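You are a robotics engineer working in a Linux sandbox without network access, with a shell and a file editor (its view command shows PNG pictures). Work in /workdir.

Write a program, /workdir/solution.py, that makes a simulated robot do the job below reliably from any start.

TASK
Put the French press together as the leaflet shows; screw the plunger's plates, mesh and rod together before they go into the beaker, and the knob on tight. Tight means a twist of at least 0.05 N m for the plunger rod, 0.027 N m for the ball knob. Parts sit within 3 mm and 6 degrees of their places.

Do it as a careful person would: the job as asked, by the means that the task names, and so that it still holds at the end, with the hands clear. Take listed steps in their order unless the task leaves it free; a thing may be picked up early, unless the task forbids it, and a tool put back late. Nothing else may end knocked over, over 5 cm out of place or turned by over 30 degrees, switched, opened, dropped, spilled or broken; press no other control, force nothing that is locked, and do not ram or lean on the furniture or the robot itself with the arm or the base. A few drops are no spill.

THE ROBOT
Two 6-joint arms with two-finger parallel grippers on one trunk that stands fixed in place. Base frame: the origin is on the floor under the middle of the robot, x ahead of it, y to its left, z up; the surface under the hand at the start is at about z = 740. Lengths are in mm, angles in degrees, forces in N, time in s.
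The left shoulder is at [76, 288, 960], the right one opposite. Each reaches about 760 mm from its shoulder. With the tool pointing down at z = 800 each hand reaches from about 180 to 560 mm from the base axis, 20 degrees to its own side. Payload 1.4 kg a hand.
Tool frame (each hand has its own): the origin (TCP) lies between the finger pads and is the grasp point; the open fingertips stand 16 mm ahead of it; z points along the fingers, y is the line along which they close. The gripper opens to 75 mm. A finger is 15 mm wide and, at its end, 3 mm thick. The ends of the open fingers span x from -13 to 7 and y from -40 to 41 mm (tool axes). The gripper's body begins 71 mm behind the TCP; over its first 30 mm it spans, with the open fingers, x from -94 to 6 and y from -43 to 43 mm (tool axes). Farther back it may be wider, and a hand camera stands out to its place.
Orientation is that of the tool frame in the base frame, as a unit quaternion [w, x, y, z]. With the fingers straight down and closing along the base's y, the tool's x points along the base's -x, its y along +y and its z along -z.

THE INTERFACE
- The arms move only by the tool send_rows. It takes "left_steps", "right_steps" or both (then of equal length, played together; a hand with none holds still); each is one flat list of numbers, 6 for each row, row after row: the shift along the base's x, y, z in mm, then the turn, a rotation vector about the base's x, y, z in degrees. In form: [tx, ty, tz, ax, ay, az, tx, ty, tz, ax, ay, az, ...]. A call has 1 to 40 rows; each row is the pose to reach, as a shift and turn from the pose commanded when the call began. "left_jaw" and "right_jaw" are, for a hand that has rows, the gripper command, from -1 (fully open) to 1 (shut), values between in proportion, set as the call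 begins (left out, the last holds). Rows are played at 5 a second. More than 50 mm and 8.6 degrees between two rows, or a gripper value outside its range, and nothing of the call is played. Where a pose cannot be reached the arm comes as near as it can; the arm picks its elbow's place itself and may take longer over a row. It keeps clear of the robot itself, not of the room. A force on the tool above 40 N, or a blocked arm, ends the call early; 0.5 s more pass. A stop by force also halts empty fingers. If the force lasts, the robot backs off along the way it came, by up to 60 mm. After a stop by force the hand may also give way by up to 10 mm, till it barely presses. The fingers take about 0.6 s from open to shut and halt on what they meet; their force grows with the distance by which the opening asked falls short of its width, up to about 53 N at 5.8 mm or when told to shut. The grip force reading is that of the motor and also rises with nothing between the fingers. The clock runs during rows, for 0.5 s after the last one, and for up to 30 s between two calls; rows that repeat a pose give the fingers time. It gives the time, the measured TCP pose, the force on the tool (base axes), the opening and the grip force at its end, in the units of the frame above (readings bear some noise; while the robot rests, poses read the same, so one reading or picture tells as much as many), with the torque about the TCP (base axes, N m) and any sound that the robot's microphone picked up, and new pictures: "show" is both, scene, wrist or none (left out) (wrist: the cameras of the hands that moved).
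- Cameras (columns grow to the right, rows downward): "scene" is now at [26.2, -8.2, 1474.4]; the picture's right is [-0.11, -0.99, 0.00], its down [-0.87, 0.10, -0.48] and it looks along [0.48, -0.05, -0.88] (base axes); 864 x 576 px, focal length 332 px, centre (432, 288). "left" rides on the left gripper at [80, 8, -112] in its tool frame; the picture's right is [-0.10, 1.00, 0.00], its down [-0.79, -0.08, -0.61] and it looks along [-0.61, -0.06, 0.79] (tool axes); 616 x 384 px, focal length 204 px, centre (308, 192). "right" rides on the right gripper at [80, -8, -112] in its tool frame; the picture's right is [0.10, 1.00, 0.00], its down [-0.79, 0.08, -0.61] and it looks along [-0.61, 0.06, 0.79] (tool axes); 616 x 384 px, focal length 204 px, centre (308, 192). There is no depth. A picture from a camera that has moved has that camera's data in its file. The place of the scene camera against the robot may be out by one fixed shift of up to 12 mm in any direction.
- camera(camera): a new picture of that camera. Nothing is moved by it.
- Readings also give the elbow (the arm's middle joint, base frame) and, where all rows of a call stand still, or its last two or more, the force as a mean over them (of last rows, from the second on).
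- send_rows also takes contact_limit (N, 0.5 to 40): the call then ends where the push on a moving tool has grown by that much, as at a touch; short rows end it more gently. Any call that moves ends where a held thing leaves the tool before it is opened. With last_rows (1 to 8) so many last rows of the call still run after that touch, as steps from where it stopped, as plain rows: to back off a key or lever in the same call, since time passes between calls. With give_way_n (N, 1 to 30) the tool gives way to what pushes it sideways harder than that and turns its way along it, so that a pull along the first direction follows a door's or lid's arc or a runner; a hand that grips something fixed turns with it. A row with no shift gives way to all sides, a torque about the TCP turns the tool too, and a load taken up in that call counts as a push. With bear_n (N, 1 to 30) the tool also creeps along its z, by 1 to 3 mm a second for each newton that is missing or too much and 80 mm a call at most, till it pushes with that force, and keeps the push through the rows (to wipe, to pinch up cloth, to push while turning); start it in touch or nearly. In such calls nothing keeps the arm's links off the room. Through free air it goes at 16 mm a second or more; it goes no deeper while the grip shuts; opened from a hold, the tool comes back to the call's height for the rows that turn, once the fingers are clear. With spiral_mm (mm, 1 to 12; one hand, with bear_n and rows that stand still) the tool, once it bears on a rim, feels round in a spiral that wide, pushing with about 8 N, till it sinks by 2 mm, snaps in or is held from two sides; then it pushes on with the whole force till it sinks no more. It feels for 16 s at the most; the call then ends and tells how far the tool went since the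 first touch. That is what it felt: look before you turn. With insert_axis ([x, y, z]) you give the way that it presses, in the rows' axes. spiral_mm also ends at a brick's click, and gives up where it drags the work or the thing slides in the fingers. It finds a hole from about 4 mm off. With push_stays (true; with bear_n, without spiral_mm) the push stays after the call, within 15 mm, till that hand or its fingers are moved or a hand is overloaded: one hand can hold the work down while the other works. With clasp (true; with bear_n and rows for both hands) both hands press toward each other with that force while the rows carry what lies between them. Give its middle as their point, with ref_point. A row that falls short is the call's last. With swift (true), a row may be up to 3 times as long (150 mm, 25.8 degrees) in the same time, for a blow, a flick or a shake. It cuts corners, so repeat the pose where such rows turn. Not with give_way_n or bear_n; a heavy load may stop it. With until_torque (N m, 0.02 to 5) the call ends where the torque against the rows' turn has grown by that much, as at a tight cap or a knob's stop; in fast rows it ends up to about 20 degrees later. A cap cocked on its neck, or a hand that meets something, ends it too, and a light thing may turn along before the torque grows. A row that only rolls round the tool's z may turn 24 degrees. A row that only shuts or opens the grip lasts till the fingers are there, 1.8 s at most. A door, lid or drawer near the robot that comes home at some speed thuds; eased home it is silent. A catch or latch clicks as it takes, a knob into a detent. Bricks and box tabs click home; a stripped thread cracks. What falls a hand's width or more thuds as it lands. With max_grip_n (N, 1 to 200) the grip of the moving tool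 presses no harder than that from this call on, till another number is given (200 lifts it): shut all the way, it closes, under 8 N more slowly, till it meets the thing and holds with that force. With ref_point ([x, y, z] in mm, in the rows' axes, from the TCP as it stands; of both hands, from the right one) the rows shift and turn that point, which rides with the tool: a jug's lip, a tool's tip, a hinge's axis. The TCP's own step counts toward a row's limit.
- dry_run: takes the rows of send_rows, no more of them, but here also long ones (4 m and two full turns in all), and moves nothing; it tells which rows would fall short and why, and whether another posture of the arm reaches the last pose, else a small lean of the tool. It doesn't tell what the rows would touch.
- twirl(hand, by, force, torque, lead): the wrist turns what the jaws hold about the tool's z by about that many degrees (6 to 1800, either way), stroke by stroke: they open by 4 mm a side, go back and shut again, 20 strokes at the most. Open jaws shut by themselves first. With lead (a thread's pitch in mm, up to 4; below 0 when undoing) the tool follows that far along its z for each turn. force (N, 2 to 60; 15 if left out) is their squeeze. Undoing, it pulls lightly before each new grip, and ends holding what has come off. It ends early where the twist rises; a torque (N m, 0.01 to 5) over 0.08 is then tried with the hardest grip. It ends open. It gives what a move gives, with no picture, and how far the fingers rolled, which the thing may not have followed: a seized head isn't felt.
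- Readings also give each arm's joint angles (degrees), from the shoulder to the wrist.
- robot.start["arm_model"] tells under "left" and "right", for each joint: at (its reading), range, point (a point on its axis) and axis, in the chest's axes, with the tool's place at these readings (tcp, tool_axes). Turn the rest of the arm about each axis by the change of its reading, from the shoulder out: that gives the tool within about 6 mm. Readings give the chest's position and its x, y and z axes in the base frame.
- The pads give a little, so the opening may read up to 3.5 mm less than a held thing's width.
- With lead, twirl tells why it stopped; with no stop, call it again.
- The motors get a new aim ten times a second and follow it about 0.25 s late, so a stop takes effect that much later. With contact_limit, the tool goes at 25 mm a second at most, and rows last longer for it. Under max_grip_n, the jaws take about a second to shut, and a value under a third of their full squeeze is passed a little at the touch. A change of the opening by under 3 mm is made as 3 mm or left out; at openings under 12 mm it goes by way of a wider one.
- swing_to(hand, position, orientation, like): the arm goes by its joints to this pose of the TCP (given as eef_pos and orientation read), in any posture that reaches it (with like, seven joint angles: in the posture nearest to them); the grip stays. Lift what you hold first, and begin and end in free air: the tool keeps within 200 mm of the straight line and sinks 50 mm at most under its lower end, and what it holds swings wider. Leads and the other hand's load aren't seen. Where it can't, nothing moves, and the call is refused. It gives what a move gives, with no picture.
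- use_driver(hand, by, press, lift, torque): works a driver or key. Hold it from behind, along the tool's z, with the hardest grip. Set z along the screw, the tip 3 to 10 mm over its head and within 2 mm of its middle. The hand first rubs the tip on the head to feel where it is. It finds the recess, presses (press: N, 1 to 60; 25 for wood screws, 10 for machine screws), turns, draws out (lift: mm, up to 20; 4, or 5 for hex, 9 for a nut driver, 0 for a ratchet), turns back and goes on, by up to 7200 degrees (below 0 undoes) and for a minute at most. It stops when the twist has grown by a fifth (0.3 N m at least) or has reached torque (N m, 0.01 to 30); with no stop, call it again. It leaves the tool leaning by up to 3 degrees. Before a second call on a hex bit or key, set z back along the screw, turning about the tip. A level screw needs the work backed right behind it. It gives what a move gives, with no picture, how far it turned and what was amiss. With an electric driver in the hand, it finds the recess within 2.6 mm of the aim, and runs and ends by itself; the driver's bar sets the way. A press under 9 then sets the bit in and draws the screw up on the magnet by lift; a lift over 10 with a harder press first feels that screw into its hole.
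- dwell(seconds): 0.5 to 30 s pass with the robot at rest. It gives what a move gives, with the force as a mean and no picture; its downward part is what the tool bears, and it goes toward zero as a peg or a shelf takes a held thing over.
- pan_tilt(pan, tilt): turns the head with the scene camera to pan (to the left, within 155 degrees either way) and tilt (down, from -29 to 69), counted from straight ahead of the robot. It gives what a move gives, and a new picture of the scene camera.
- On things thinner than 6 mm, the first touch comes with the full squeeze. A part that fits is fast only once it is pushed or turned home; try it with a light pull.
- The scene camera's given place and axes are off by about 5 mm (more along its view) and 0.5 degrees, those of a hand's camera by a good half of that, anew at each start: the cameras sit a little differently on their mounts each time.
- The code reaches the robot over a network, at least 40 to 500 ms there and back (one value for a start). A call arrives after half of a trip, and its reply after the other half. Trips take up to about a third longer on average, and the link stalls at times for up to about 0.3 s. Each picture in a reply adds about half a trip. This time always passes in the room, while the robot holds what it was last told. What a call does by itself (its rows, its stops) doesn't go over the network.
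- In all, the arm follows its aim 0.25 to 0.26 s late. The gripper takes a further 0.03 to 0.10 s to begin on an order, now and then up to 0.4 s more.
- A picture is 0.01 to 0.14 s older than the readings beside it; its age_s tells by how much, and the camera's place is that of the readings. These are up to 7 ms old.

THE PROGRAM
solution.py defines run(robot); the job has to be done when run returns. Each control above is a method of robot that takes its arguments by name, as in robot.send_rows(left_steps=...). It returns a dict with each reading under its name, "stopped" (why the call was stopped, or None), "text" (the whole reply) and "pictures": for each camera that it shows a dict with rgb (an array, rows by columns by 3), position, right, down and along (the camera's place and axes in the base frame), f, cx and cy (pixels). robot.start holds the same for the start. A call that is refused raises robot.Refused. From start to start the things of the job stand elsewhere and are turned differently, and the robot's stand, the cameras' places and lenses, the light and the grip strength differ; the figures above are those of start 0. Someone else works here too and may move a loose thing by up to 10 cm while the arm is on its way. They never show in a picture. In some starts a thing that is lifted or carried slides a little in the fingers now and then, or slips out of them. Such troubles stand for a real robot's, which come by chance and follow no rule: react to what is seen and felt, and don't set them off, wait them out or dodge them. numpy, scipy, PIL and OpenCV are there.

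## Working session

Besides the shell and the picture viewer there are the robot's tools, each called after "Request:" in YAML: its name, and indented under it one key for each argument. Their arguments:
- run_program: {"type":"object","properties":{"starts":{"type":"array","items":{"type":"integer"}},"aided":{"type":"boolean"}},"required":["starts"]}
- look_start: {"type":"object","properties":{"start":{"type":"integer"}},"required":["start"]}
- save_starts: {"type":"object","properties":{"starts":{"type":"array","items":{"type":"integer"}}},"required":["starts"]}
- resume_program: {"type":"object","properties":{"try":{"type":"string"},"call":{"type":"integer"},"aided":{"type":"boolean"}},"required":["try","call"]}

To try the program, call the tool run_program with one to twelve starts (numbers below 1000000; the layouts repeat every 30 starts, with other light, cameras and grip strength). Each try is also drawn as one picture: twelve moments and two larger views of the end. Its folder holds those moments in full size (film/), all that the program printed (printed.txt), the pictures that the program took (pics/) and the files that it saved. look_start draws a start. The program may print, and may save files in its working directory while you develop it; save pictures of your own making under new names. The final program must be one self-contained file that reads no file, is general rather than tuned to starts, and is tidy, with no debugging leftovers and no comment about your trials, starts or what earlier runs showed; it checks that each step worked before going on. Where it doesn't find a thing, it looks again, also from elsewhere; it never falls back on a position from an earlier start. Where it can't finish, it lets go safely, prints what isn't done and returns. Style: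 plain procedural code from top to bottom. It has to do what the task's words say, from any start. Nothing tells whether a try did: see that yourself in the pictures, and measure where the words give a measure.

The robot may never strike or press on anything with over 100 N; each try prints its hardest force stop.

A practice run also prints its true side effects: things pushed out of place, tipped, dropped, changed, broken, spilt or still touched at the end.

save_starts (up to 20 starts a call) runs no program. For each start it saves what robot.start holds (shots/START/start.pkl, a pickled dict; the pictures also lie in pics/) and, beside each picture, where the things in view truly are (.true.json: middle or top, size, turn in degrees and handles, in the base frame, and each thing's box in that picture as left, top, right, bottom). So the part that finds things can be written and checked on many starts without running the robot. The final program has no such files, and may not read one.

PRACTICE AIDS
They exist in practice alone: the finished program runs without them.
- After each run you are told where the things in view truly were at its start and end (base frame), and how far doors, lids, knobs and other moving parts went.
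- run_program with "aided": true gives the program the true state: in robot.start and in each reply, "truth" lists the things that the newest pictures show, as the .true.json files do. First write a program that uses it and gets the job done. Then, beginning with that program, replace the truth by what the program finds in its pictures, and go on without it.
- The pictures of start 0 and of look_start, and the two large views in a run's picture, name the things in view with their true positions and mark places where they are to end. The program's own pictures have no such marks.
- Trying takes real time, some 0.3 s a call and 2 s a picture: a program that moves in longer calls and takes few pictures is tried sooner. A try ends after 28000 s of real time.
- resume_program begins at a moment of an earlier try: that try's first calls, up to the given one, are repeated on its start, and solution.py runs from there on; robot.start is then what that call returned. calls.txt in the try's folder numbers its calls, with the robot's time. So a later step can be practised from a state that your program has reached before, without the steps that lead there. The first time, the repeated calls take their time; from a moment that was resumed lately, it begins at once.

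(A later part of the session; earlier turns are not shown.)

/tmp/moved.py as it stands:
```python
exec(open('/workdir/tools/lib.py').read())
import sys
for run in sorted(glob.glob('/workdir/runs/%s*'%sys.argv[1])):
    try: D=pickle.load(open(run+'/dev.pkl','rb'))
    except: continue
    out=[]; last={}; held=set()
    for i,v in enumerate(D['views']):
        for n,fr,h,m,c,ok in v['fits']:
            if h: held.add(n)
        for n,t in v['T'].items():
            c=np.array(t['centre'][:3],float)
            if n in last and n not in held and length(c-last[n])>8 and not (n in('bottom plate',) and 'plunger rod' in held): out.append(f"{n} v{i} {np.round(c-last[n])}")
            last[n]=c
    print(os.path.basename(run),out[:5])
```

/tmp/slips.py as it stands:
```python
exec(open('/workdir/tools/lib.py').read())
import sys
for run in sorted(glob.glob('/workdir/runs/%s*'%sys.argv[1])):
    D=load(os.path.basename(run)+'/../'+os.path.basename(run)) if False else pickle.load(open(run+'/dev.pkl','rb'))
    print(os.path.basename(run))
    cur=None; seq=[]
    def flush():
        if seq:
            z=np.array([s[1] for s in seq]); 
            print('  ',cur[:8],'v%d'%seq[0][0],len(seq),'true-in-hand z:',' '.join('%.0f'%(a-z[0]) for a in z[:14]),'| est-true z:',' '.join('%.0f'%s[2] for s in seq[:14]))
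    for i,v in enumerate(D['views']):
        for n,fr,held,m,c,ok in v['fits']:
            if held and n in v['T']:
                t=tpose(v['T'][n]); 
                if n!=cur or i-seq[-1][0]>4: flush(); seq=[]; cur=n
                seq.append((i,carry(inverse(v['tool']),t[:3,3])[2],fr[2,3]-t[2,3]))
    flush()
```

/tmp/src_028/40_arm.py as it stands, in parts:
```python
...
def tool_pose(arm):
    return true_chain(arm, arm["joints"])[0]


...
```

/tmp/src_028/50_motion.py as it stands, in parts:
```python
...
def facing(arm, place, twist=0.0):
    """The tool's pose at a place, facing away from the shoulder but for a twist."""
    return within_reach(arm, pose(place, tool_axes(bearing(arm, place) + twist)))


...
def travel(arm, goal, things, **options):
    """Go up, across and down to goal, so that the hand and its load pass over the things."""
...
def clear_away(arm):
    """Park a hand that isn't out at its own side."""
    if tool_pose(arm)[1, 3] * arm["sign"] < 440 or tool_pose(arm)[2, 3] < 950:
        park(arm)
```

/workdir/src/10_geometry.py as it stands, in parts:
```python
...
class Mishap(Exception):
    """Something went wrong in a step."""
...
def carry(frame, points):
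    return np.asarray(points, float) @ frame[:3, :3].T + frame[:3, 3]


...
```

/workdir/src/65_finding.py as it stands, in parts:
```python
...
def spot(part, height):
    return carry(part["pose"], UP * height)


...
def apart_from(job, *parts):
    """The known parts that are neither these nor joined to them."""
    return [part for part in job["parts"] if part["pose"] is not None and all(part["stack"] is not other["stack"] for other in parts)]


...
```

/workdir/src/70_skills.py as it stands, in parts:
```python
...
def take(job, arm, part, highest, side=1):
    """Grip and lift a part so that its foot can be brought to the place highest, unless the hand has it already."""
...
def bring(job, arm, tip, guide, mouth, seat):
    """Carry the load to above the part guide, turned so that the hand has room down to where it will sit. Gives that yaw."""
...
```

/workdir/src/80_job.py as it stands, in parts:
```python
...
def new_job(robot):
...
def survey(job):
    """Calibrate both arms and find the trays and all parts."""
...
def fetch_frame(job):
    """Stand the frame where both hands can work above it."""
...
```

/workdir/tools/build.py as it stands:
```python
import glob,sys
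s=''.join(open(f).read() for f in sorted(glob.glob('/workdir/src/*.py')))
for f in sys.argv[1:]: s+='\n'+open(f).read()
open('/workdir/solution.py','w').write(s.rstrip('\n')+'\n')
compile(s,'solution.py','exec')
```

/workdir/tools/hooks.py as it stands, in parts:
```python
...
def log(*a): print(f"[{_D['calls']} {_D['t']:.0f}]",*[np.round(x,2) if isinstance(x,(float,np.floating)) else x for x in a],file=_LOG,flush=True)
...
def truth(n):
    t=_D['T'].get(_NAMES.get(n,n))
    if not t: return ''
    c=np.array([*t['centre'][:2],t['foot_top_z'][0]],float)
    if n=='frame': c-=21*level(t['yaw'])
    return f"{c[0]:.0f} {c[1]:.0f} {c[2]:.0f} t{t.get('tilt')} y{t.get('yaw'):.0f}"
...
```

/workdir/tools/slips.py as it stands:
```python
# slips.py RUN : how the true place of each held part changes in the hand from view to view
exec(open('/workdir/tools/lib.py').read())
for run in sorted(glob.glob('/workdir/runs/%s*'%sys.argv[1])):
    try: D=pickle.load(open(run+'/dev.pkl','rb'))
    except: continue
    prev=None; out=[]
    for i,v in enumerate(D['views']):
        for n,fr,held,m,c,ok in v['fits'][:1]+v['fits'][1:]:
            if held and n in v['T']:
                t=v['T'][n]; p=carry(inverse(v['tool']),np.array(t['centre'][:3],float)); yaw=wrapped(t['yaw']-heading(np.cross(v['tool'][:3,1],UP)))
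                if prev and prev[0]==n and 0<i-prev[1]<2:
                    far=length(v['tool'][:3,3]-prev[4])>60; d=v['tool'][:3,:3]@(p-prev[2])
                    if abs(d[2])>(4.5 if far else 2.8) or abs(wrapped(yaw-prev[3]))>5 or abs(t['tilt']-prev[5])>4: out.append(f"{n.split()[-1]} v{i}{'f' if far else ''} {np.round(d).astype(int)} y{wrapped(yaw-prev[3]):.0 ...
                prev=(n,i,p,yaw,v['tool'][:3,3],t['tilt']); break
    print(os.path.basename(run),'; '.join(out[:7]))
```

Request:
run_program:
  starts: [66,67,68,70,73,74,75,77,79,80,81,84]
  aided: true

```text
start 66: the program ran to its end; ended at 1482 s after 634 calls; force stops 0; side effects: none; picture: runs/029_start66/film.png
truly, at the start (base frame, mm): copper frame middle [488.0, -72.0, 789.0], turned 160.0 degrees; glass beaker middle [497.0, -309.0, 806.0], turned -96.0 degrees; bottom plate middle [420.0, 292.0, 759.0], turned -91.0 degrees; mesh disc middle [510.0, 290.0, 757.0], turned -91.0 degrees; spring plate middle [508.0, 200.0, 759.0], turned -91.0 degrees; strainer collar middle [507.0, -213.0, 756.0], turned -96.0 degrees; copper lid middle [402.0, -299.0, 757.0], turned -96.0 degrees; plunger rod middle [418.0, 202.0, 821.0], turned -91.0 degrees; ball knob middle [411.0, -204.0, 757.0], turned -96.0 degrees; teal tray middle [454.0, -256.0, 747.0], turned -96.0 degrees; blue tray middle [464.0, 246.0, 752.0], turned -91.0 degrees
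truly, at the end (base frame, mm): copper frame middle [276.0, -37.0, 789.0], turned -173.0 degrees; glass beaker middle [296.0, -35.0, 812.0], turned -58.0 degrees; bottom plate middle [296.0, -35.0, 769.0], turned -150.0 degrees; mesh disc middle [296.0, -36.0, 765.0], turned -154.0 degrees; spring plate middle [296.0, -35.0, 769.0], turned -94.0 degrees; strainer collar middle [296.0, -35.0, 871.0], turned -63.0 degrees; copper lid middle [296.0, -35.0, 890.0], turned -53.0 degrees; plunger rod middle [296.0, -35.0, 849.0], turned -159.0 degrees; ball knob middle [296.0, -35.0, 930.0], turned -162.0 degrees; red napkin middle [411.0, -576.0, 756.0], its own corners [[376.0, -549.0, 741.0], [423.0, -497.0, 752.0], [509.0, -544.0, 766.0], [349.0, -671.0, 741.0]], 32% lying open; teal tray middle [454.0, -256.0, 747.0], turned -96.0 degrees; blue tray middle [464.0, 246.0, 752.0], turned -91.0 degrees
The French press is together.

start 67: the program ran to its end; ended at 1323 s after 611 calls; force stops 0; side effects: none; picture: runs/029_start67/film.png
truly, at the start (base frame, mm): copper frame middle [477.0, -114.0, 789.0], turned 63.0 degrees; glass beaker middle [450.0, -407.0, 806.0], turned -102.0 degrees; bottom plate middle [405.0, 190.0, 759.0], turned -90.0 degrees; mesh disc middle [495.0, 190.0, 757.0], turned -90.0 degrees; spring plate middle [495.0, 100.0, 759.0], turned -90.0 degrees; strainer collar middle [471.0, -313.0, 756.0], turned -102.0 degrees; copper lid middle [356.0, -386.0, 757.0], turned -102.0 degrees; plunger rod middle [405.0, 100.0, 821.0], turned -90.0 degrees; ball knob middle [377.0, -292.0, 757.0], turned -102.0 degrees; teal tray middle [414.0, -350.0, 747.0], turned -102.0 degrees; blue tray middle [450.0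, 145.0, 752.0], turned -90.0 degrees
truly, at the end (base frame, mm): copper frame middle [302.0, -5.0, 789.0], turned 93.0 degrees; glass beaker middle [303.0, -26.0, 812.0], turned -44.0 degrees; mesh disc middle [303.0, -27.0, 765.0], turned -49.0 degrees; spring plate middle [303.0, -27.0, 769.0], turned -55.0 degrees; strainer collar middle [303.0, -25.0, 871.0], turned -59.0 degrees; copper lid middle [303.0, -26.0, 890.0], turned -42.0 degrees; plunger rod middle [303.0, -27.0, 849.0], turned -112.0 degrees; ball knob middle [303.0, -27.0, 930.0], turned -154.0 degrees; teal tray middle [414.0, -350.0, 747.0], turned -102.0 degrees; red napkin middle [411.0, -676.0, 756.0], its own corners [[376.0, -649.0, 741.0], [423.0, -597.0, 752.0], [509.0, -645.0, 766.0], [349.0, -772.0, 741.0]], 32% lying open; blue tray middle [450.0, 145.0, 752.0], turned -90.0 degrees
The French press is together.

start 68: the program ran to its end; ended at 1412 s after 688 calls; force stops 0; side effects: none; picture: runs/029_start68/film.png
truly, at the start (base frame, mm): copper frame middle [512.0, -45.0, 789.0], turned -53.0 degrees; glass beaker middle [510.0, -365.0, 806.0], turned -112.0 degrees; bottom plate middle [459.0, 239.0, 759.0], turned -91.0 degrees; mesh disc middle [549.0, 237.0, 757.0], turned -91.0 degrees; spring plate middle [547.0, 147.0, 759.0], turned -91.0 degrees; strainer collar middle [546.0, -276.0, 756.0], turned -112.0 degrees; copper lid middle [421.0, -329.0, 757.0], turned -112.0 degrees; plunger rod middle [457.0, 149.0, 821.0], turned -91.0 degrees; ball knob middle [457.0, -240.0, 757.0], turned -112.0 degrees; red napkin middle [461.0, -626.0, 756.0], its own corners [[426.0, -599.0, 741.0], [473.0, -547.0, 752.0], [559.0, -594.0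, 766.0], [399.0, -721.0, 741.0]], 32% lying open; teal tray middle [483.0, -303.0, 747.0], turned -112.0 degrees; blue tray middle [503.0, 193.0, 752.0], turned -91.0 degrees
truly, at the end (base frame, mm): copper frame middle [365.0, -41.0, 789.0], turned -48.0 degrees; glass beaker middle [350.0, -26.0, 812.0], turned -65.0 degrees; mesh disc middle [350.0, -26.0, 765.0], turned -162.0 degrees; spring plate middle [350.0, -26.0, 769.0], turned -109.0 degrees; strainer collar middle [350.0, -26.0, 871.0], turned -72.0 degrees; copper lid middle [349.0, -25.0, 890.0], turned -49.0 degrees; plunger rod middle [349.0, -25.0, 849.0], turned -172.0 degrees; ball knob middle [349.0, -25.0, 930.0], turned 128.0 degrees; red napkin middle [461.0, -626.0, 756.0], its own corners [[426.0, -599.0, 741.0], [473.0, -547.0, 752.0], [559.0, -594.0, 766.0], [399.0, -721.0, 741.0]], 32% lying open; teal tray middle [483.0, -303.0, 747.0], turned -112.0 degrees; blue tray middle [503.0, 193.0, 752.0], turned -91.0 degrees
The French press is together.

start 70: the program ran to its end; ended at 1231 s after 594 calls; force stops 0; side effects: none; picture: runs/029_start70/film.png
truly, at the start (base frame, mm): copper frame middle [477.0, -21.0, 789.0], turned 158.0 degrees; glass beaker middle [506.0, -283.0, 806.0], turned -87.0 degrees; bottom plate middle [392.0, 286.0, 759.0], turned -87.0 degrees; mesh disc middle [482.0, 292.0, 757.0], turned -87.0 degrees; spring plate middle [488.0, 202.0, 759.0], turned -87.0 degrees; strainer collar middle [500.0, -187.0, 756.0], turned -87.0 degrees; copper lid middle [410.0, -289.0, 757.0], turned -87.0 degrees; plunger rod middle [398.0, 196.0, 821.0], turned -87.0 degrees; ball knob middle [404.0, -193.0, 757.0], turned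 -87.0 degrees; teal tray middle [455.0, -238.0, 747.0], turned -87.0 degrees; blue tray middle [440.0, 244.0, 752.0], turned -87.0 degrees
truly, at the end (base frame, mm): copper frame middle [280.0, -27.0, 789.0], turned 178.0 degrees; glass beaker middle [301.0, -28.0, 812.0], turned -46.0 degrees; mesh disc middle [300.0, -29.0, 765.0], turned -150.0 degrees; spring plate middle [301.0, -29.0, 769.0], turned -113.0 degrees; strainer collar middle [301.0, -29.0, 871.0], turned -58.0 degrees; copper lid middle [301.0, -29.0, 890.0], turned -46.0 degrees; plunger rod middle [300.0, -29.0, 849.0], turned -160.0 degrees; ball knob middle [300.0, -29.0, 930.0], turned -162.0 degrees; red napkin middle [411.0, -576.0, 756.0], its own corners [[376.0, -549.0, 741.0], [423.0, -497.0, 752.0], [509.0, -544.0, 766.0], [349.0, -671.0, 741.0]], 32% lying open; blue tray middle [439.0, 244.0, 752.0], turned -87.0 degrees; teal tray middle [455.0, -238.0, 747.0], turned -87.0 degrees
The French press is together.

start 73: the program ran to its end; ended at 1249 s after 593 calls; force stops 0; side effects: none; picture: runs/029_start73/film.png
truly, at the start (base frame, mm): copper frame middle [494.0, -155.0, 789.0], turned 144.0 degrees; glass beaker middle [530.0, -409.0, 806.0], turned -95.0 degrees; bottom plate middle [440.0, 187.0, 759.0], turned -89.0 degrees; mesh disc middle [530.0, 187.0, 757.0], turned -89.0 degrees; spring plate middle [531.0, 97.0, 759.0], turned -89.0 degrees; strainer collar middle [538.0, -313.0, 756.0], turned -95.0 degrees; copper lid middle [434.0, -401.0, 757.0], turned -95.0 degrees; plunger rod middle [441.0, 97.0, 821.0], turned -89.0 degrees; ball knob middle [442.0, -306.0, 757.0], turned -95.0 degrees; red napkin middle [461.0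, -676.0, 756.0], its own corners [[426.0, -649.0, 741.0], [473.0, -597.0, 752.0], [559.0, -644.0, 766.0], [399.0, -771.0, 741.0]], 32% lying open; teal tray middle [486.0, -357.0, 747.0], turned -95.0 degrees; blue tray middle [486.0, 142.0, 752.0], turned -89.0 degrees
truly, at the end (base frame, mm): copper frame middle [325.0, -22.0, 789.0], turned 175.0 degrees; glass beaker middle [345.0, -25.0, 812.0], turned -43.0 degrees; bottom plate middle [344.0, -26.0, 769.0], turned -87.0 degrees; mesh disc middle [344.0, -26.0, 765.0], turned -30.0 degrees; spring plate middle [344.0, -26.0, 769.0], turned -36.0 degrees; strainer collar middle [344.0, -25.0, 871.0], turned -53.0 degrees; copper lid middle [343.0, -25.0, 890.0], turned -34.0 degrees; plunger rod middle [344.0, -26.0, 849.0], turned -95.0 degrees; ball knob middle [344.0, -26.0, 930.0], turned -149.0 degrees; teal tray middle [486.0, -357.0, 747.0], turned -95.0 degrees; red napkin middle [461.0, -676.0, 756.0], its own corners [[426.0, -649.0, 741.0], [473.0, -597.0, 752.0], [559.0, -644.0, 766.0], [399.0, -771.0, 741.0]], 32% lying open
The French press is together.

start 74: the program ran to its end; ended at 1222 s after 622 calls; force stops 0; side effects: none; picture: runs/029_start74/film.png
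truly, at the start (base frame, mm): copper frame middle [501.0, 11.0, 789.0], turned 39.0 degrees; glass beaker middle [502.0, -250.0, 806.0], turned -90.0 degrees; bottom plate middle [405.0, 340.0, 759.0], turned -90.0 degrees; mesh disc middle [495.0, 340.0, 757.0], turned -90.0 degrees; spring plate middle [495.0, 250.0, 759.0], turned -90.0 degrees; strainer collar middle [502.0, -154.0, 756.0], turned -90.0 degrees; copper lid middle [406.0, -250.0, 757.0], turned -90.0 degrees; plunger rod middle [405.0, 250.0, 821.0], turned -90.0 degrees; ball knob middle [406.0, -154.0, 757.0], turned -90.0 degrees; teal tray middle [454.0, -202.0, 747.0], turned -90.0 degrees; blue tray middle [450.0, 295.0, 752.0], turned -90.0 degrees
truly, at the end (base frame, mm): copper frame middle [312.0, -9.0, 789.0], turned 60.0 degrees; glass beaker middle [301.0, -28.0, 812.0], turned -53.0 degrees; bottom plate middle [301.0, -29.0, 769.0], turned -119.0 degrees; mesh disc middle [300.0, -30.0, 765.0], turned -117.0 degrees; spring plate middle [301.0, -29.0, 769.0], turned -76.0 degrees; strainer collar middle [301.0, -29.0, 871.0], turned -63.0 degrees; copper lid middle [301.0, -29.0, 890.0], turned -49.0 degrees; plunger rod middle [301.0, -29.0, 849.0], turned -125.0 degrees; ball knob middle [301.0, -29.0, 930.0], turned -164.0 degrees; red napkin middle [411.0, -526.0, 756.0], its own corners [[376.0, -499.0, 741.0], [423.0, -447.0, 752.0], [509.0, -495.0, 766.0], [349.0, -622.0, 741.0]], 32% lying open; blue tray middle [450.0, 295.0, 752.0], turned -90.0 degrees; teal tray middle [454.0, -202.0, 747.0], turned -90.0 degrees
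The French press is together.

start 75: the program ran to its end; ended at 1246 s after 613 calls; force stops 0; side effects: none; picture: runs/029_start75/film.png
truly, at the start (base frame, mm): copper frame middle [442.0, -36.0, 789.0], turned -109.0 degrees; glass beaker middle [543.0, -340.0, 806.0], turned -92.0 degrees; bottom plate middle [405.0, 240.0, 759.0], turned -90.0 degrees; mesh disc middle [495.0, 240.0, 757.0], turned -90.0 degrees; spring plate middle [495.0, 150.0, 759.0], turned -90.0 degrees; strainer collar middle [547.0, -244.0, 756.0], turned -92.0 degrees; copper lid middle [447.0, -337.0, 757.0], turned -92.0 degrees; plunger rod middle [405.0, 150.0, 821.0], turned -90.0 degrees; ball knob middle [451.0, -241.0, 757.0], turned -92.0 degrees; red napkin middle [411.0, -626.0, 756.0], its own corners [[376.0, -599.0, 741.0], [423.0, -547.0, 752.0], [509.0, -594.0, 766.0], [349.0, -721.0, 741.0]], 32% lying open; blue tray middle [450.0, 195.0, 752.0], turned -90.0 degrees; teal tray middle [497.0, -291.0, 747.0], turned -92.0 degrees
truly, at the end (base frame, mm): copper frame middle [301.0, -52.0, 789.0], turned -99.0 degrees; glass beaker middle [303.0, -31.0, 812.0], turned -44.0 degrees; bottom plate middle [304.0, -31.0, 769.0], turned -106.0 degrees; mesh disc middle [303.0, -32.0, 765.0], turned -108.0 degrees; spring plate middle [303.0, -31.0, 769.0], turned -53.0 degrees; strainer collar middle [303.0, -31.0, 871.0], turned -58.0 degrees; copper lid middle [303.0, -31.0, 890.0], turned -39.0 degrees; plunger rod middle [304.0, -32.0, 849.0], turned -114.0 degrees; ball knob middle [304.0, -32.0, 930.0], turned -152.0 degrees; red napkin middle [411.0, -626.0, 756.0], its own corners [[376.0, -599.0, 741.0], [423.0, -547.0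, 752.0], [509.0, -594.0, 766.0], [349.0, -721.0, 741.0]], 32% lying open; teal tray middle [497.0, -291.0, 747.0], turned -92.0 degrees; blue tray middle [450.0, 195.0, 752.0], turned -90.0 degrees
The French press is together.

start 77: the program ran to its end; ended at 1502 s after 682 calls; force stops 0; side effects: none; picture: runs/029_start77/film.png
truly, at the start (base frame, mm): copper frame middle [489.0, 40.0, 789.0], turned -93.0 degrees; glass beaker middle [525.0, -308.0, 806.0], turned -99.0 degrees; bottom plate middle [352.0, 288.0, 759.0], turned -88.0 degrees; mesh disc middle [442.0, 291.0, 757.0], turned -88.0 degrees; spring plate middle [445.0, 201.0, 759.0], turned -88.0 degrees; strainer collar middle [541.0, -213.0, 756.0], turned -99.0 degrees; copper lid middle [431.0, -292.0, 757.0], turned -99.0 degrees; plunger rod middle [355.0, 198.0, 821.0], turned -88.0 degrees; ball knob middle [446.0, -198.0, 757.0], turned -99.0 degrees; blue tray middle [399.0, 244.0, 752.0], turned -88.0 degrees; red napkin middle [411.0, -576.0, 756.0], its own corners [[376.0, -549.0, 741.0], [423.0, -497.0, 752.0], [509.0, -544.0, 766.0], [349.0, -671.0, 741.0]], 32% lying open; teal tray middle [486.0, -253.0, 747.0], turned -99.0 degrees
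truly, at the end (base frame, mm): copper frame middle [297.0, -36.0, 789.0], turned -121.0 degrees; glass beaker middle [307.0, -18.0, 812.0], turned -60.0 degrees; mesh disc middle [306.0, -19.0, 765.0], turned -11.0 degrees; spring plate middle [306.0, -19.0, 769.0], turned 28.0 degrees; strainer collar middle [306.0, -18.0, 871.0], turned -45.0 degrees; copper lid middle [305.0, -18.0, 890.0], turned -13.0 degrees; plunger rod middle [305.0, -18.0, 849.0], turned -23.0 degrees; ball knob middle [305.0, -18.0, 930.0], turned -154.0 degrees; red napkin middle [411.0, -576.0, 756.0], its own corners [[376.0, -549.0, 741.0], [423.0, -497.0, 752.0], [509.0, -544.0, 766.0], [349.0, -671.0, 741.0]], 32% lying open; blue tray middle [397.0, 245.0, 752.0], turned -89.0 degrees; teal tray middle [486.0, -253.0, 747.0], turned -99.0 degrees
the right arm was stopped: stopped in row 4 (right hand): the held thing left the tool; the commanded pose is now the measured one
The French press is together.

start 79: the program ran to its end; ended at 1291 s after 692 calls; force stops 0; side effects: none; picture: runs/029_start79/film.png
truly, at the start (base frame, mm): copper frame middle [510.0, -84.0, 789.0], turned -75.0 degrees; glass beaker middle [575.0, -362.0, 806.0], turned -97.0 degrees; bottom plate middle [455.0, 240.0, 759.0], turned -90.0 degrees; mesh disc middle [545.0, 240.0, 757.0], turned -90.0 degrees; spring plate middle [545.0, 150.0, 759.0], turned -90.0 degrees; strainer collar middle [587.0, -266.0, 756.0], turned -97.0 degrees; copper lid middle [480.0, -350.0, 757.0], turned -97.0 degrees; plunger rod middle [455.0, 150.0, 821.0], turned -90.0 degrees; ball knob middle [492.0, -254.0, 757.0], turned -97.0 degrees; red napkin middle [461.0, -626.0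, 756.0], its own corners [[426.0, -599.0, 741.0], [473.0, -547.0, 752.0], [559.0, -594.0, 766.0], [399.0, -721.0, 741.0]], 32% lying open; blue tray middle [500.0, 195.0, 752.0], turned -90.0 degrees; teal tray middle [533.0, -308.0, 747.0], turned -97.0 degrees
truly, at the end (base frame, mm): copper frame middle [345.0, -41.0, 789.0], turned -61.0 degrees; glass beaker middle [334.0, -23.0, 812.0], turned -57.0 degrees; mesh disc middle [333.0, -23.0, 765.0], turned -127.0 degrees; spring plate middle [333.0, -23.0, 769.0], turned -52.0 degrees; strainer collar middle [333.0, -23.0, 871.0], turned -66.0 degrees; copper lid middle [332.0, -23.0, 890.0], turned -44.0 degrees; plunger rod middle [333.0, -23.0, 849.0], turned -121.0 degrees; ball knob middle [333.0, -23.0, 930.0], turned -158.0 degrees; red napkin middle [461.0, -626.0, 756.0], its own corners [[426.0, -599.0, 741.0], [473.0, -547.0, 752.0], [559.0, -594.0, 766.0], [399.0, -721.0, 741.0]], 32% lying open; teal tray middle [533.0, -308.0, 747.0], turned -97.0 degrees; blue tray middle [500.0, 196.0, 752.0], turned -90.0 degrees
The French press is together.

start 80: the program ran to its end; ended at 1339 s after 639 calls; force stops 0; side effects: none; picture: runs/029_start80/film.png
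truly, at the start (base frame, mm): copper frame middle [529.0, -41.0, 789.0], turned 22.0 degrees; glass beaker middle [512.0, -311.0, 806.0], turned -98.0 degrees; bottom plate middle [416.0, 292.0, 759.0], turned -92.0 degrees; mesh disc middle [506.0, 288.0, 757.0], turned -92.0 degrees; spring plate middle [502.0, 198.0, 759.0], turned -92.0 degrees; strainer collar middle [525.0, -216.0, 756.0], turned -98.0 degrees; copper lid middle [417.0, -299.0, 757.0], turned -98.0 degrees; plunger rod middle [412.0, 202.0, 821.0], turned -92.0 degrees; ball knob middle [430.0, -203.0, 757.0], turned -98.0 degrees; red napkin middle [411.0, -576.0, 756.0], its own corners [[376.0, -549.0, 741.0], [423.0, -497.0, 752.0], [509.0, -544.0, 766.0], [349.0, -671.0, 741.0]], 32% lying open; blue tray middle [459.0, 245.0, 752.0], turned -92.0 degrees; teal tray middle [471.0, -257.0, 747.0], turned -98.0 degrees
truly, at the end (base frame, mm): copper frame middle [311.0, -12.0, 789.0], turned 35.0 degrees; glass beaker middle [293.0, -24.0, 812.0], turned -53.0 degrees; mesh disc middle [292.0, -26.0, 765.0], turned -127.0 degrees; spring plate middle [292.0, -25.0, 769.0], turned -57.0 degrees; strainer collar middle [292.0, -25.0, 871.0], turned -56.0 degrees; copper lid middle [291.0, -25.0, 890.0], turned -15.0 degrees; plunger rod middle [292.0, -25.0, 849.0], turned -121.0 degrees; ball knob middle [292.0, -25.0, 930.0], turned -161.0 degrees; red napkin middle [411.0, -576.0, 756.0], its own corners [[376.0, -549.0, 741.0], [423.0, -497.0, 752.0], [509.0, -544.0, 766.0], [349.0, -671.0, 741.0]], 32% lying open; blue tray middle [458.0, 245.0, 752.0], turned -93.0 degrees; teal tray middle [471.0, -257.0, 747.0], turned -98.0 degrees
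The French press is together.

start 81: the program ran to its end; ended at 2038 s after 1602 calls; force stops 0; side effects: press tray b tipped; picture: runs/029_start81/film.png
truly, at the start (base frame, mm): copper frame middle [466.0, -28.0, 789.0], turned 41.0 degrees; glass beaker middle [444.0, -343.0, 806.0], turned -89.0 degrees; bottom plate middle [416.0, 237.0, 759.0], turned -88.0 degrees; mesh disc middle [506.0, 240.0, 757.0], turned -88.0 degrees; spring plate middle [509.0, 150.0, 759.0], turned -88.0 degrees; strainer collar middle [442.0, -247.0, 756.0], turned -89.0 degrees; copper lid middle [348.0, -345.0, 757.0], turned -89.0 degrees; plunger rod middle [419.0, 147.0, 821.0], turned -88.0 degrees; ball knob middle [346.0, -249.0, 757.0], turned -89.0 degrees; teal tray middle [395.0, -296.0, 747.0], turned -89.0 degrees; blue tray middle [463.0, 193.0, 752.0], turned -88.0 degrees
truly, at the end (base frame, mm): copper frame middle [308.0, -2.0, 789.0], turned 69.0 degrees; glass beaker middle [300.0, -23.0, 812.0], turned -22.0 degrees; mesh disc middle [301.0, -23.0, 765.0], turned 7.0 degrees; spring plate middle [300.0, -22.0, 769.0], turned 62.0 degrees; strainer collar middle [299.0, -23.0, 871.0], turned 7.0 degrees; copper lid middle [618.0, -50.0, 754.0], turned -132.0 degrees; plunger rod middle [301.0, -23.0, 849.0], turned 8.0 degrees; ball knob middle [303.0, -452.0, 753.0], turned -3.0 degrees; red napkin middle [411.0, -626.0, 756.0], its own corners [[376.0, -599.0, 741.0], [423.0, -547.0, 752.0], [509.0, -594.0, 766.0], [349.0, -721.0, 741.0]], 32% lying open; blue tray middle [464.0, 194.0, 752.0], turned -88.0 degrees
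the right arm was stopped: stopped in row 6 (right hand): the held thing left the tool; the commanded pose is now the measured one
the lid is not to be seen
the knob doesn't go onto the lid
the knob doesn't go onto the lid
the knob doesn't go onto the lid
Not done: the knob on the rod; screwing the knob tight

start 84: the program ran to its end; ended at 1291 s after 706 calls; force stops 0; side effects: none; picture: runs/029_start84/film.png
truly, at the start (base frame, mm): copper frame middle [474.0, 27.0, 789.0], turned -151.0 degrees; glass beaker middle [555.0, -303.0, 806.0], turned -86.0 degrees; bottom plate middle [455.0, 290.0, 759.0], turned -90.0 degrees; mesh disc middle [545.0, 290.0, 757.0], turned -90.0 degrees; spring plate middle [545.0, 200.0, 759.0], turned -90.0 degrees; strainer collar middle [548.0, -208.0, 756.0], turned -86.0 degrees; copper lid middle [459.0, -311.0, 757.0], turned -86.0 degrees; plunger rod middle [455.0, 200.0, 821.0], turned -90.0 degrees; ball knob middle [452.0, -215.0, 757.0], turned -86.0 degrees; red napkin middle [461.0, -576.0, 756.0], its own corners [[426.0, -549.0, 741.0], [473.0, -497.0, 752.0], [559.0, -544.0, 766.0], [399.0, -671.0, 741.0]], 32% lying open; teal tray middle [503.0, -259.0, 747.0], turned -86.0 degrees; blue tray middle [500.0, 245.0, 752.0], turned -90.0 degrees
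truly, at the end (base frame, mm): copper frame middle [322.0, -24.0, 789.0], turned -171.0 degrees; glass beaker middle [342.0, -21.0, 812.0], turned -46.0 degrees; bottom plate middle [342.0, -21.0, 769.0], turned -98.0 degrees; mesh disc middle [341.0, -21.0, 765.0], turned -37.0 degrees; spring plate middle [342.0, -22.0, 769.0], turned -43.0 degrees; strainer collar middle [341.0, -21.0, 871.0], turned -57.0 degrees; copper lid middle [342.0, -21.0, 890.0], turned -44.0 degrees; plunger rod middle [342.0, -21.0, 849.0], turned -107.0 degrees; ball knob middle [342.0, -21.0, 930.0], turned -151.0 degrees; red napkin middle [461.0, -576.0, 756.0], its own corners [[426.0, -549.0, 741.0], [473.0, -497.0, 752.0], [559.0, -544.0, 766.0], [399.0, -671.0, 741.0]], 32% lying open; teal tray middle [503.0, -259.0, 747.0], turned -86.0 degrees; blue tray middle [500.0, 245.0, 752.0], turned -90.0 degrees
The French press is together.
```

```bash
cd /workdir; tools/T 029; python3 tools/slips.py 029 | cut -c1-260; python3 /tmp/moved.py 029; W=170 tools/L 029_start77 | grep -n "left the tool" -B8 -A22 | cut -c1-190
```

```text
66: S-mes | R 17>-2>-4>-9r11 | K 16>-3F>-3r4>-3r4
67: | R 16>-2r14>-6r4>-8r4 | K -25>-42F>-42r4>-42r4
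68: spr:5 rod:3 | R 6>-3r8>-6r4>-9r4 | K 18>-8F>-35F>-60r15
70: | R 15>0>-4>-6r7 | K 15>-2r15>-2r6>-2r4
73: rod:3 | R 8>-1r9>-5r5>-7r4 | K -36>-54r15>-54r4>-54r4
74: S-fra | R 6>0r7>-4r8>-6r7 | K -21>-39F>-39r4>-39r4
75: | R 17>1r13>-5r8>-7r4 | K -18>-37r15>-37r6>-38r4
77: S-fra !seat_beaker S-bea | R 20>1F>-3r14>-6r8>-8r7>-9>-10 | K -119>-132r11>-131r4>-131r4
79: S-fra mes:2 spr:5 | R 13>1r9>-5r7>-10r7 | K -16>-36F>-36r4>-37r4
80: | R 11>2r11>-5r8>-7r4 S-rod | K -22>-40r14>-40r4>-40r4
81: S-rod | R 13>5r7>0r5>-2r4 S-rod THUD !seat_lid THUD !set_knob !set_knob !set_knob !set_knob 
84: mes:7 | R 6>-1r7>-6r6>-8r4 | K -27>-45r14>-45r5>-44r4
029_start66 beaker v34f [-4 -3 -5] y-2 t1>1; disc v46 [ 0  2 -7] y0 t0>0; disc v47 [ 1 -1 -1] y-0 t0>7
029_start67 rod v100f [-4  2  0] y-0 t1>6
029_start68 beaker v34f [0 2 0] y0 t0>6; beaker v35 [ 0  0 -1] y-0 t6>0; lid v137 [-1  0  0] y1 t5>0; knob v145f [1 0 1] y-0 t1>6; knob v146 [-1  0 -1] y1 t6>0
029_start70 
029_start73 collar v110f [1 2 0] y1 t1>6; collar v111f [-1 -1 -1] y-0 t6>1; knob v128f [0 0 0] y0 t1>6; knob v129 [ 1  1 -1] y-0 t6>0
029_start74 collar v107f [-3  2 -1] y1 t1>6; collar v108f [ 0 -1  0] y-0 t6>1; lid v118f [-1  1 -1] y-0 t1>6; lid v119 [ 0  1 -1] y1 t6>0
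029_start75 collar v108 [-4  0 -3] y0 t0>0
029_start77 beaker v40f [-3 -2 -7] y-1 t0>1; beaker v43 [ 0  1 -6] y-0 t1>1; lid v134f [-1 -1 -1] y0 t1>6; lid v135 [0 0 0] y-0 t6>0
029_start79 plate v59 [ 0  3 -1] y6 t2>1; knob v146f [1 2 1] y-0 t1>7; knob v147 [-1  0  0] y0 t7>0
029_start80 collar v110f [ 4  3 -1] y1 t1>6; collar v111f [-1  0  0] y-1 t6>0; knob v134f [2 2 0] y0 t1>6; knob v135 [-1  0  0] y0 t6>0
029_start81 beaker v34f [-1  2 -7] y3 t1>2; rod v63 [ 0 -1 -9] y3 t0>1; knob v125f [-3  2 -5] y-2 t170>169
029_start84 lid v143f [-1  0  0] y0 t1>6; lid v144 [-1  0  0] y-0 t6>1; knob v152f [0 0 0] y0 t1>6; knob v153 [ 0  0 -1] y-0 t6>0
029_start66 []
029_start67 []
029_start68 []
029_start70 []
029_start73 []
029_start74 []
029_start75 []
029_start77 []
029_start79 []
029_start80 []
029_start81 ['ball knob v116 [17. 35.  0.]', 'teal tray v123 [22. 10.  0.]', 'teal tray v124 [-4.  1. 23.]', 'teal tray v125 [-20. 259. 107.]', 'teal tray v126 [-49.  52. -42.]']
029_start84 []
34-[77 186] v28 stand frame [303.8 -20.2 740.] m 0.66 485 y -120 dz 0.5 | 308 -18 740 t0 y-121
35-[77 186] put_down True 
36-[77 186] FETCH_FRAME 
37-[78 190] best_stance pitch 6 twist 0
38-[79 194] v29 stand beaker [524. -305.5 744.] m 0.48 267 y 0 dz -2.1 | 525 -308 744 t0 y-99
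39-[80 196] v30 stand beaker [523.9 -304.9 744.] m 0.46 300 y -2 dz -1.8 | 525 -308 744 t0 y-99
40-[86 202] v31 stand beaker [524.6 -305.6 744.] m 0.47 348 y -3 dz -1.8 | 525 -308 744 t0 y-99
41-[87 205] v32 held beaker [524.9 -305.4 744.] m 0.47 318 in [8.1 -0.2 113.1] [-5.5 0.1] lean 0.3 op 59 | 525 -308 744 t0 y-99
42:[89 209] >> send_rows stopped in row 4 (right hand): the held thing left the tool; the commanded pose is now the measured one ['stopped in row 4 (right hand): the held th
43:[89 209] !!! seat_beaker Mishap('the right arm was stopped: stopped in row 4 (right hand): the held thing left the tool; the commanded pose is now the measured one') 
44-[95 221] find beaker True [33,34] [522.6 -305.4 744.] | 523 -305 744 t0 y-101
45-[96 225] RECOVER False 
46-[96 225] best_stance pitch 6 twist 0
47-[97 228] v35 stand beaker [521.8 -302.3 744.] m 0.48 264 y 0 dz -2 | 523 -305 744 t0 y-101
48-[98 230] v36 stand beaker [521.8 -302.1 744.] m 0.47 299 y 1 dz -1.7 | 523 -305 744 t0 y-101
49-[104 237] v37 stand beaker [522.2 -302.6 744.] m 0.46 343 y 1 dz -1.7 | 523 -305 744 t0 y-101
50-[105 239] v38 held beaker [521.9 -302.3 744.] m 0.49 315 in [10.6 -0.2 118.7] [-5.8 0.1] lean 0.4 op 58.7 | 523 -305 744 t0 y-101
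51-[107 243] v39 held beaker [520.8 -302.2 778.5] m 0.44 315 in [10.4 -0.2 118.9] [-5.7 0.1] lean 0.2 op 58.7 | 522 -305 778 t0 y-101
52-[107 243] take beaker 
53-[107 243] best_stance pitch 6 twist 0
54-[108 248] v40 SLIDE beaker [10.4 -0.2 118.9] [12.6 0.8 126.7] [-6.4 -0.4]
55-[108 248] v40 held beaker [321.2 2.9 853.9] m 0.53 305 in [12.4 0.8 126.7] [-6.3 -0.3] lean 0.6 op 58.7 | 323 0 853 t1 y-52
56-[108 248] v40 stand frame [305.5 -14. 740.] m 0.52 355 y -121 dz -1.4 | 308 -18 740 t0 y-121
57-[110 250] v41 held beaker [304.8 -13.4 846.6] m 0.52 305 in [12.2 0.7 126.5] [-6.2 -0.3] lean 0.7 op 58.7 | 307 -16 845 t1 y-52
58-[110 250] v41 stand frame [306. -14.1 740.] m 0.46 363 y -121 dz -0.1 | 308 -18 740 t0 y-121
59-[115 256] v42 held beaker [307.4 -12.2 844.5] m 0.52 306 in [12.6 0.2 126.6] [-6.4 -0.1] lean 0.3 op 58.7 | 309 -15 844 t1 y-52
60-[115 256] v42 stand frame [306.7 -14.3 740.] m 0.46 372 y -121 dz -0 | 308 -18 740 t0 y-121
61-[118 259] v43 held beaker [305.5 -13.4 842.7] m 0.48 305 in [13. 1. 126.9] [-6.5 -0.5] lean 0.8 op 58.6 | 308 -15 836 t1 y-52
62-[118 259] v43 stand frame [305.6 -14.3 740.] m 0.52 373 y -121 dz -1 | 308 -18 740 t0 y-121
63-[122 263] v44 held beaker [305.3 -13.4 843.2] m 0.49 305 in [13.1 1.1 126.6] [-6.6 -0.5] lean 0.9 op 58.6 | 308 -15 837 t1 y-52
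64-[122 263] v44 stand frame [305.9 -14.6 740.] m 0.58 373 y -121 dz -0.9 | 308 -18 740 t0 y-121
65-[124 265] v45 held beaker [305.9 -13.8 843.] m 0.5 305 in [13. 1.1 126.8] [-6.6 -0.5] lean 0.9 op 58.6 | 308 -15 837 t1 y-52
```

```bash
cd /workdir && W=170 tools/L 029_start81 | grep -n "left the tool" -B12 -A50 | cut -c1-190
```

```text
220-[410 778] let_go 
221-[410 778] sits collar frame True 
222-[410 778] v110 stand collar [300.6 -24.7 858.5] m 0.8 197 y 44 dz 0.6 | 301 -24 859 t0 y-48
223-[410 778] SEAT_COLLAR 
224-[410 778] best_stance pitch 0 twist 0
225-[411 782] v111 stand lid [346.3 -345.3 744.] m 0.84 127 y 0 dz 0.9 | 348 -345 744 t0 y-89
226-[412 784] v112 stand lid [346.4 -345.3 744.] m 0.88 154 y 0 dz 0.8 | 348 -345 744 t0 y-89
227-[416 788] v113 stand lid [346.3 -344. 744.] m 0.87 170 y -2 dz 0.8 | 348 -345 744 t0 y-89
228-[417 790] v114 held lid [346.5 -344.9 744.] m 0.86 141 in [-2.4 0.3 22.1] [-0.3 -0.] lean 0.1 op 58.2 | 348 -346 744 t0 y-89
229-[419 793] v115 held lid [344.2 -344. 780.5] m 0.94 141 in [-2.5 0.3 21.8] [0.2 0.1] lean 0.2 op 58.2 | 346 -345 780 t1 y-89
230-[419 793] take lid 
231-[419 793] best_stance pitch 0 twist 0
232:[420 795] >> send_rows stopped in row 6 (right hand): the held thing left the tool; the commanded pose is now the measured one ['heard: thud','stopped in row 6 (right han
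233:[420 795] !!! seat_lid Mishap('the right arm was stopped: stopped in row 6 (right hand): the held thing left the tool; the commanded pose is now the measured one') 
234-[425 804] sits lid collar True 
235-[425 804] RECOVER True 
236-[425 804] best_stance pitch 0 twist 0
237-[426 808] v117 stand knob [342.3 -262.3 744.] m 0.3 45 NO! y 0 dz 0.4 | 363 -214 740 t166 y49
238-[429 815] find knob True [118,119] [362.6 -213.3 744.] | 363 -214 740 t166 y49
239-[429 815] best_stance pitch 0 twist 0
240-[430 820] v120 stand knob [362.2 -213.7 744.] m 0.89 44 y 0 dz -1 | 363 -214 740 t166 y49
241-[431 821] v121 stand knob [362.9 -214. 744.] m 0.71 48 y 0 dz -0.1 | 363 -214 740 t166 y49
242-[433 823] v122 stand knob [363. -214.3 744.] m 0.61 57 y 0 dz 0.8 | 363 -214 740 t166 y49
243-[434 829] v123 held knob [362. -214.7 744.] m 0.61 48 in [-3.2 -1.6 18.5] [0.2 0.4] lean 0 op 29 | 362 -214 741 t169 y48
244-[436 832] v124 held knob [357.3 -214.1 774.4] m 0.53 48 in [-3.2 -1.6 19.] [0.2 0.4] lean 1 op 29 | 358 -214 772 t170 y49
245-[436 832] take knob 
246-[436 832] best_stance pitch 0 twist 0
247-[437 837] v125 held knob [316.4 -2.3 943.9] m 0.23 45 NO! in [-3.2 -1.6 19.] [0.2 0.4] lean 4.9 op 26.2 | 313 -1 934 t169 y80
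248-[437 837] v125 stand lid [301.5 -28.1 876.5] m 0.38 129 NO! y -3 dz -1.3 | 360 -56 893 t141 y-175
249-[438 840] >> send_rows None ['heard: thud']
250-[439 842] find lid False [126,127] | 618 -50 740 t180 y-132
251-[440 847] find lid False [126,127,128] | 618 -50 740 t180 y-132
252-[441 854] find lid False [126,127,128,129] | 618 -50 740 t180 y-132
253-[442 863] find lid False [126,127,128,129,130] | 618 -50 740 t180 y-132
254-[443 880] find lid False [126,127,128,129,130,131] | 618 -50 740 t180 y-132
255-[443 880] !!! set_knob Mishap('the lid is not to be seen') 
256-[446 902] RECOVER False 
257-[446 902] take knob 
258-[446 902] best_stance pitch 0 twist 0
259-[447 905] v132 held knob [321.2 -2.4 951.8] m 0.22 46 NO! in [-3.2 -1.6 19.] [0.2 0.4] lean 6.1 op 26 | 318 -2 943 t168 y80
260-[447 905] v132 stand lid [299. -26.2 876.5] m 0.57 125 y -3 dz -2.3 | 618 -50 740 t180 y-132
261-[449 907] v133 held knob [300.3 -26.2 934.5] m 0.29 45 NO! in [-3.2 -1.6 19.] [0.2 0.4] lean 0.2 op 26 | 298 -24 926 t166 y81
262-[449 907] v133 stand lid [297.9 -24.4 876.5] m 0.62 100 y -3 dz -7 | 618 -50 740 t180 y-132
263-[454 912] v134 held knob [292.9 -22.1 932.6] m 0.25 45 NO! in [-3.2 -1.6 19.] [0.2 0.4] lean 0.3 op 26 | 291 -21 923 t166 y81
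264-[454 912] v134 stand lid [299.1 -25.2 876.5] m 0.56 105 y -3 dz -6.9 | 618 -50 740 t180 y-132
265-[459 917] v135 held knob [294. -22.3 932.] m 0.18 44 NO! in [-3.2 -1.6 19.] [0.2 0.4] lean 0.2 op 26 | 291 -20 922 t166 y81
266-[459 917] v135 stand lid [297.3 -24.8 876.5] m 0.56 105 y -3 dz -1.2 | 618 -50 740 t180 y-132
267-[463 921] v136 held knob [292.8 -22. 932.7] m 0.19 44 NO! in [-3.2 -1.6 19.] [0.2 0.4] lean 0.3 op 26 | 291 -20 923 t166 y81
268-[463 921] v136 stand lid [295.8 -26. 876.5] m 0.49 110 y -3 dz -2.3 | 618 -50 740 t180 y-132
269-[466 924] v137 held knob [291.3 -23.4 934.] m 0.22 44 NO! in [-3.2 -1.6 19.] [0.2 0.4] lean 0.2 op 26 | 289 -22 924 t167 y81
270-[466 924] v137 stand lid [297.3 -23.8 876.5] m 0.68 98 y -3 dz -6.7 | 618 -50 740 t180 y-132
271-[477 936] feel_down lid 41.67 
272-[479 938] v138 held knob [297.3 -26. 935.7] m 0.19 44 NO! in [-3.2 -1.6 19.] [0.2 0.4] lean 0.3 op 26 | 294 -23 925 t167 y81
273-[479 938] v138 stand lid [298.6 -25.4 876.5] m 0.57 101 y -3 dz -7 | 618 -50 740 t180 y-132
274-[484 943] v139 held knob [302. -30. 932.4] m 0.25 44 NO! in [-3.2 -1.6 19.] [0.2 0.4] lean 0.2 op 26 | 299 -28 922 t167 y81
275-[484 943] v139 stand lid [300.4 -26.3 876.5] m 0.62 99 y -3 dz -6.7 | 618 -50 740 t180 y-132
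276-[489 948] v140 held knob [304.3 -30.3 933.1] m 0.16 46 NO! in [-3.2 -1.6 19.] [0.2 0.4] lean 0.1 op 26 | 301 -28 924 t167 y81
277-[489 948] v140 stand lid [300.5 -26.7 876.5] m 0.56 101 y -3 dz -7 | 618 -50 740 t180 y-132
278-[494 954] feel_down lid 52.99 
279-[496 955] v141 held knob [299. -27.6 937.7] m 0.14 45 NO! in [-3.2 -1.6 19.] [0.2 0.4] lean 0.1 op 26 | 297 -26 928 t167 y81
280-[496 955] v141 stand lid [298.8 -25.4 876.5] m 0.62 99 y -3 dz -7.1 | 618 -50 740 t180 y-132
281-[500 959] v142 held knob [298.4 -25.7 933.4] m 0.24 46 NO! in [-3.2 -1.6 19.] [0.2 0.4] lean 0.1 op 26 | 297 -25 924 t167 y81
282-[500 959] v142 stand lid [299. -25.5 876.5] m 0.55 103 y -3 dz -6.7 | 618 -50 740 t180 y-132
283-[503 963] feel_down lid 54.5 
```

View /workdir/runs/029_start81/film.png

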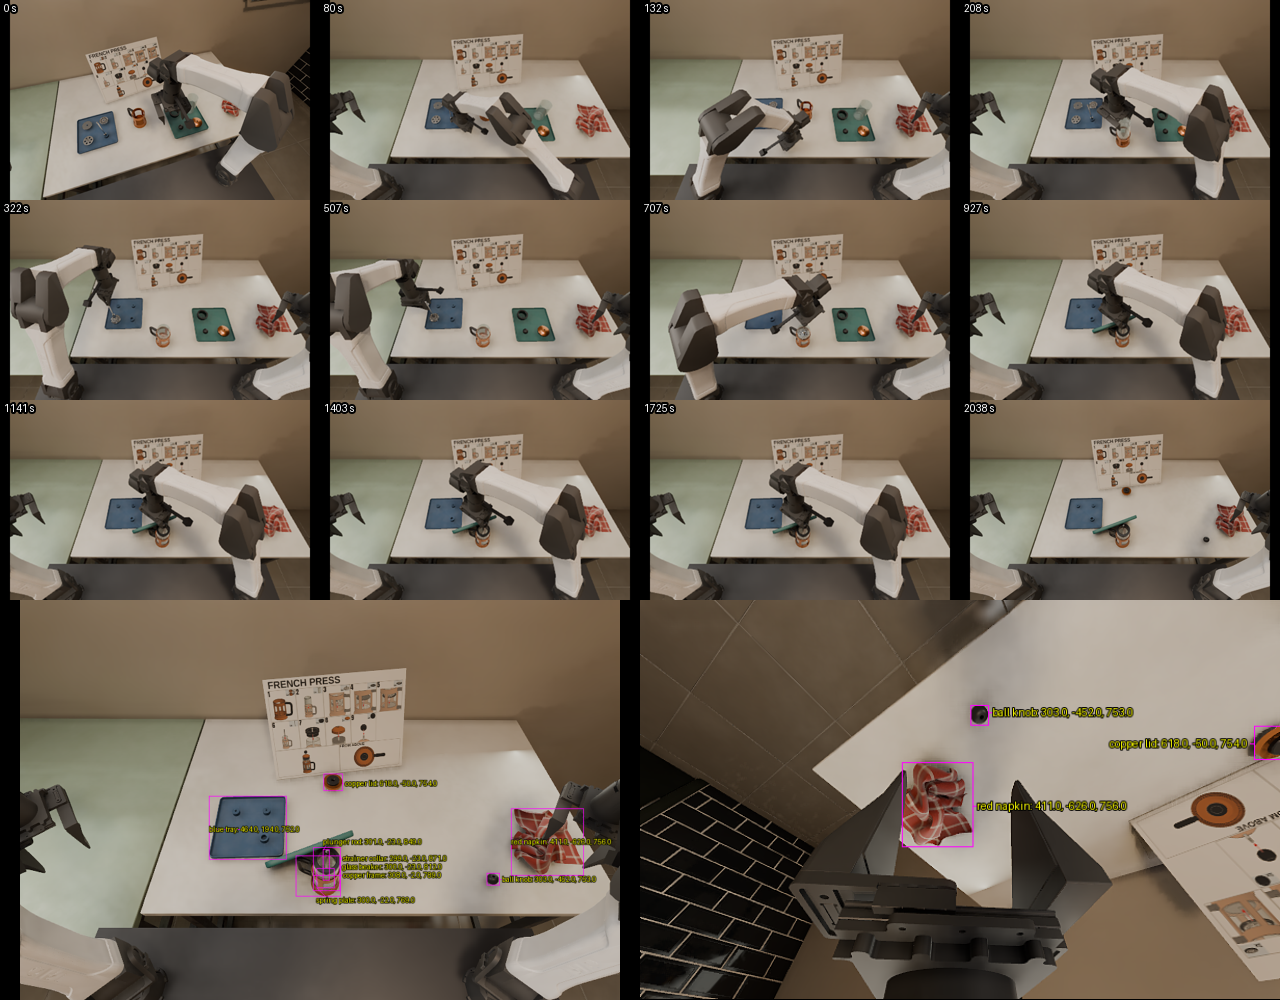

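```bash
cd /workdir && cat > exp/drops.py <<'E'
_CUT=[None]
_plain_send=send
def send(arm,path,*a,**k):
    if _CUT[0] is not None and arm['load']:
        if len(path)>=_CUT[0]:
            _plain_send(arm,path[:max(1,_CUT[0])]); _CUT[0]=None
            log('DROP at',carry(tool_pose(arm),arm['load']['in_hand'][:3,3]))
            _plain_send(arm,[arm['aim']]*4,opening=min(75,arm['opening']+10))
            raise Mishap('forced drop')
        _CUT[0]-=len(path)
    return _plain_send(arm,path,*a,**k)
def run(robot):
    job=new_job(robot); survey(job); fetch_frame(job)
    rng=np.random.default_rng(int(abs(robot.start['left_eef_pos'][0])*100))
    F=job['frame']; P=job['bottom plate']
    for name,side,guide,mouth,seat in [('beaker','right',F,98,10),('collar','right',F,186,118),('lid','right',F,186,136),('knob','right',F,186,176),('spring plate','left',P,30,12),('mesh','left',P,30,10),('rod','left',P,30,18)]:
        arm=job[side]; part=job[name]
        try:
            clear_away(job['left' if side=='right' else 'right'])
            _CUT[0]=int(rng.integers(5,{'left':18,'right':30}[side]))
            take(job,arm,part,spot(guide,mouth+15)); bring(job,arm,0,guide,mouth,seat)
            _CUT[0]=1; send(arm,[arm['aim']])
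        except Mishap as e:
            _CUT[0]=None; arm['load']=None
            robot.dwell(seconds=2)
            for k in (0,1): 
                here=tool_pose(arm)[:3,3]; travel(arm,facing(arm,[*(here[:2]-[60*k,0]),985]),apart_from(job),opening=75,look=True)
            robot.camera(camera='scene')
            log('OUT',name,str(e)[:20],'|',truth(name))
            part['pose']=None
    for a in ('left','right'): clear_away(job[a])
    robot.camera(camera='scene')
    for n in ['beaker','collar','lid','knob','spring plate','mesh','rod']: log('END',n,truth(n))
E
python3 tools/build.py exp/drops.py tools/hooks.py
```

```text
(no output)
```

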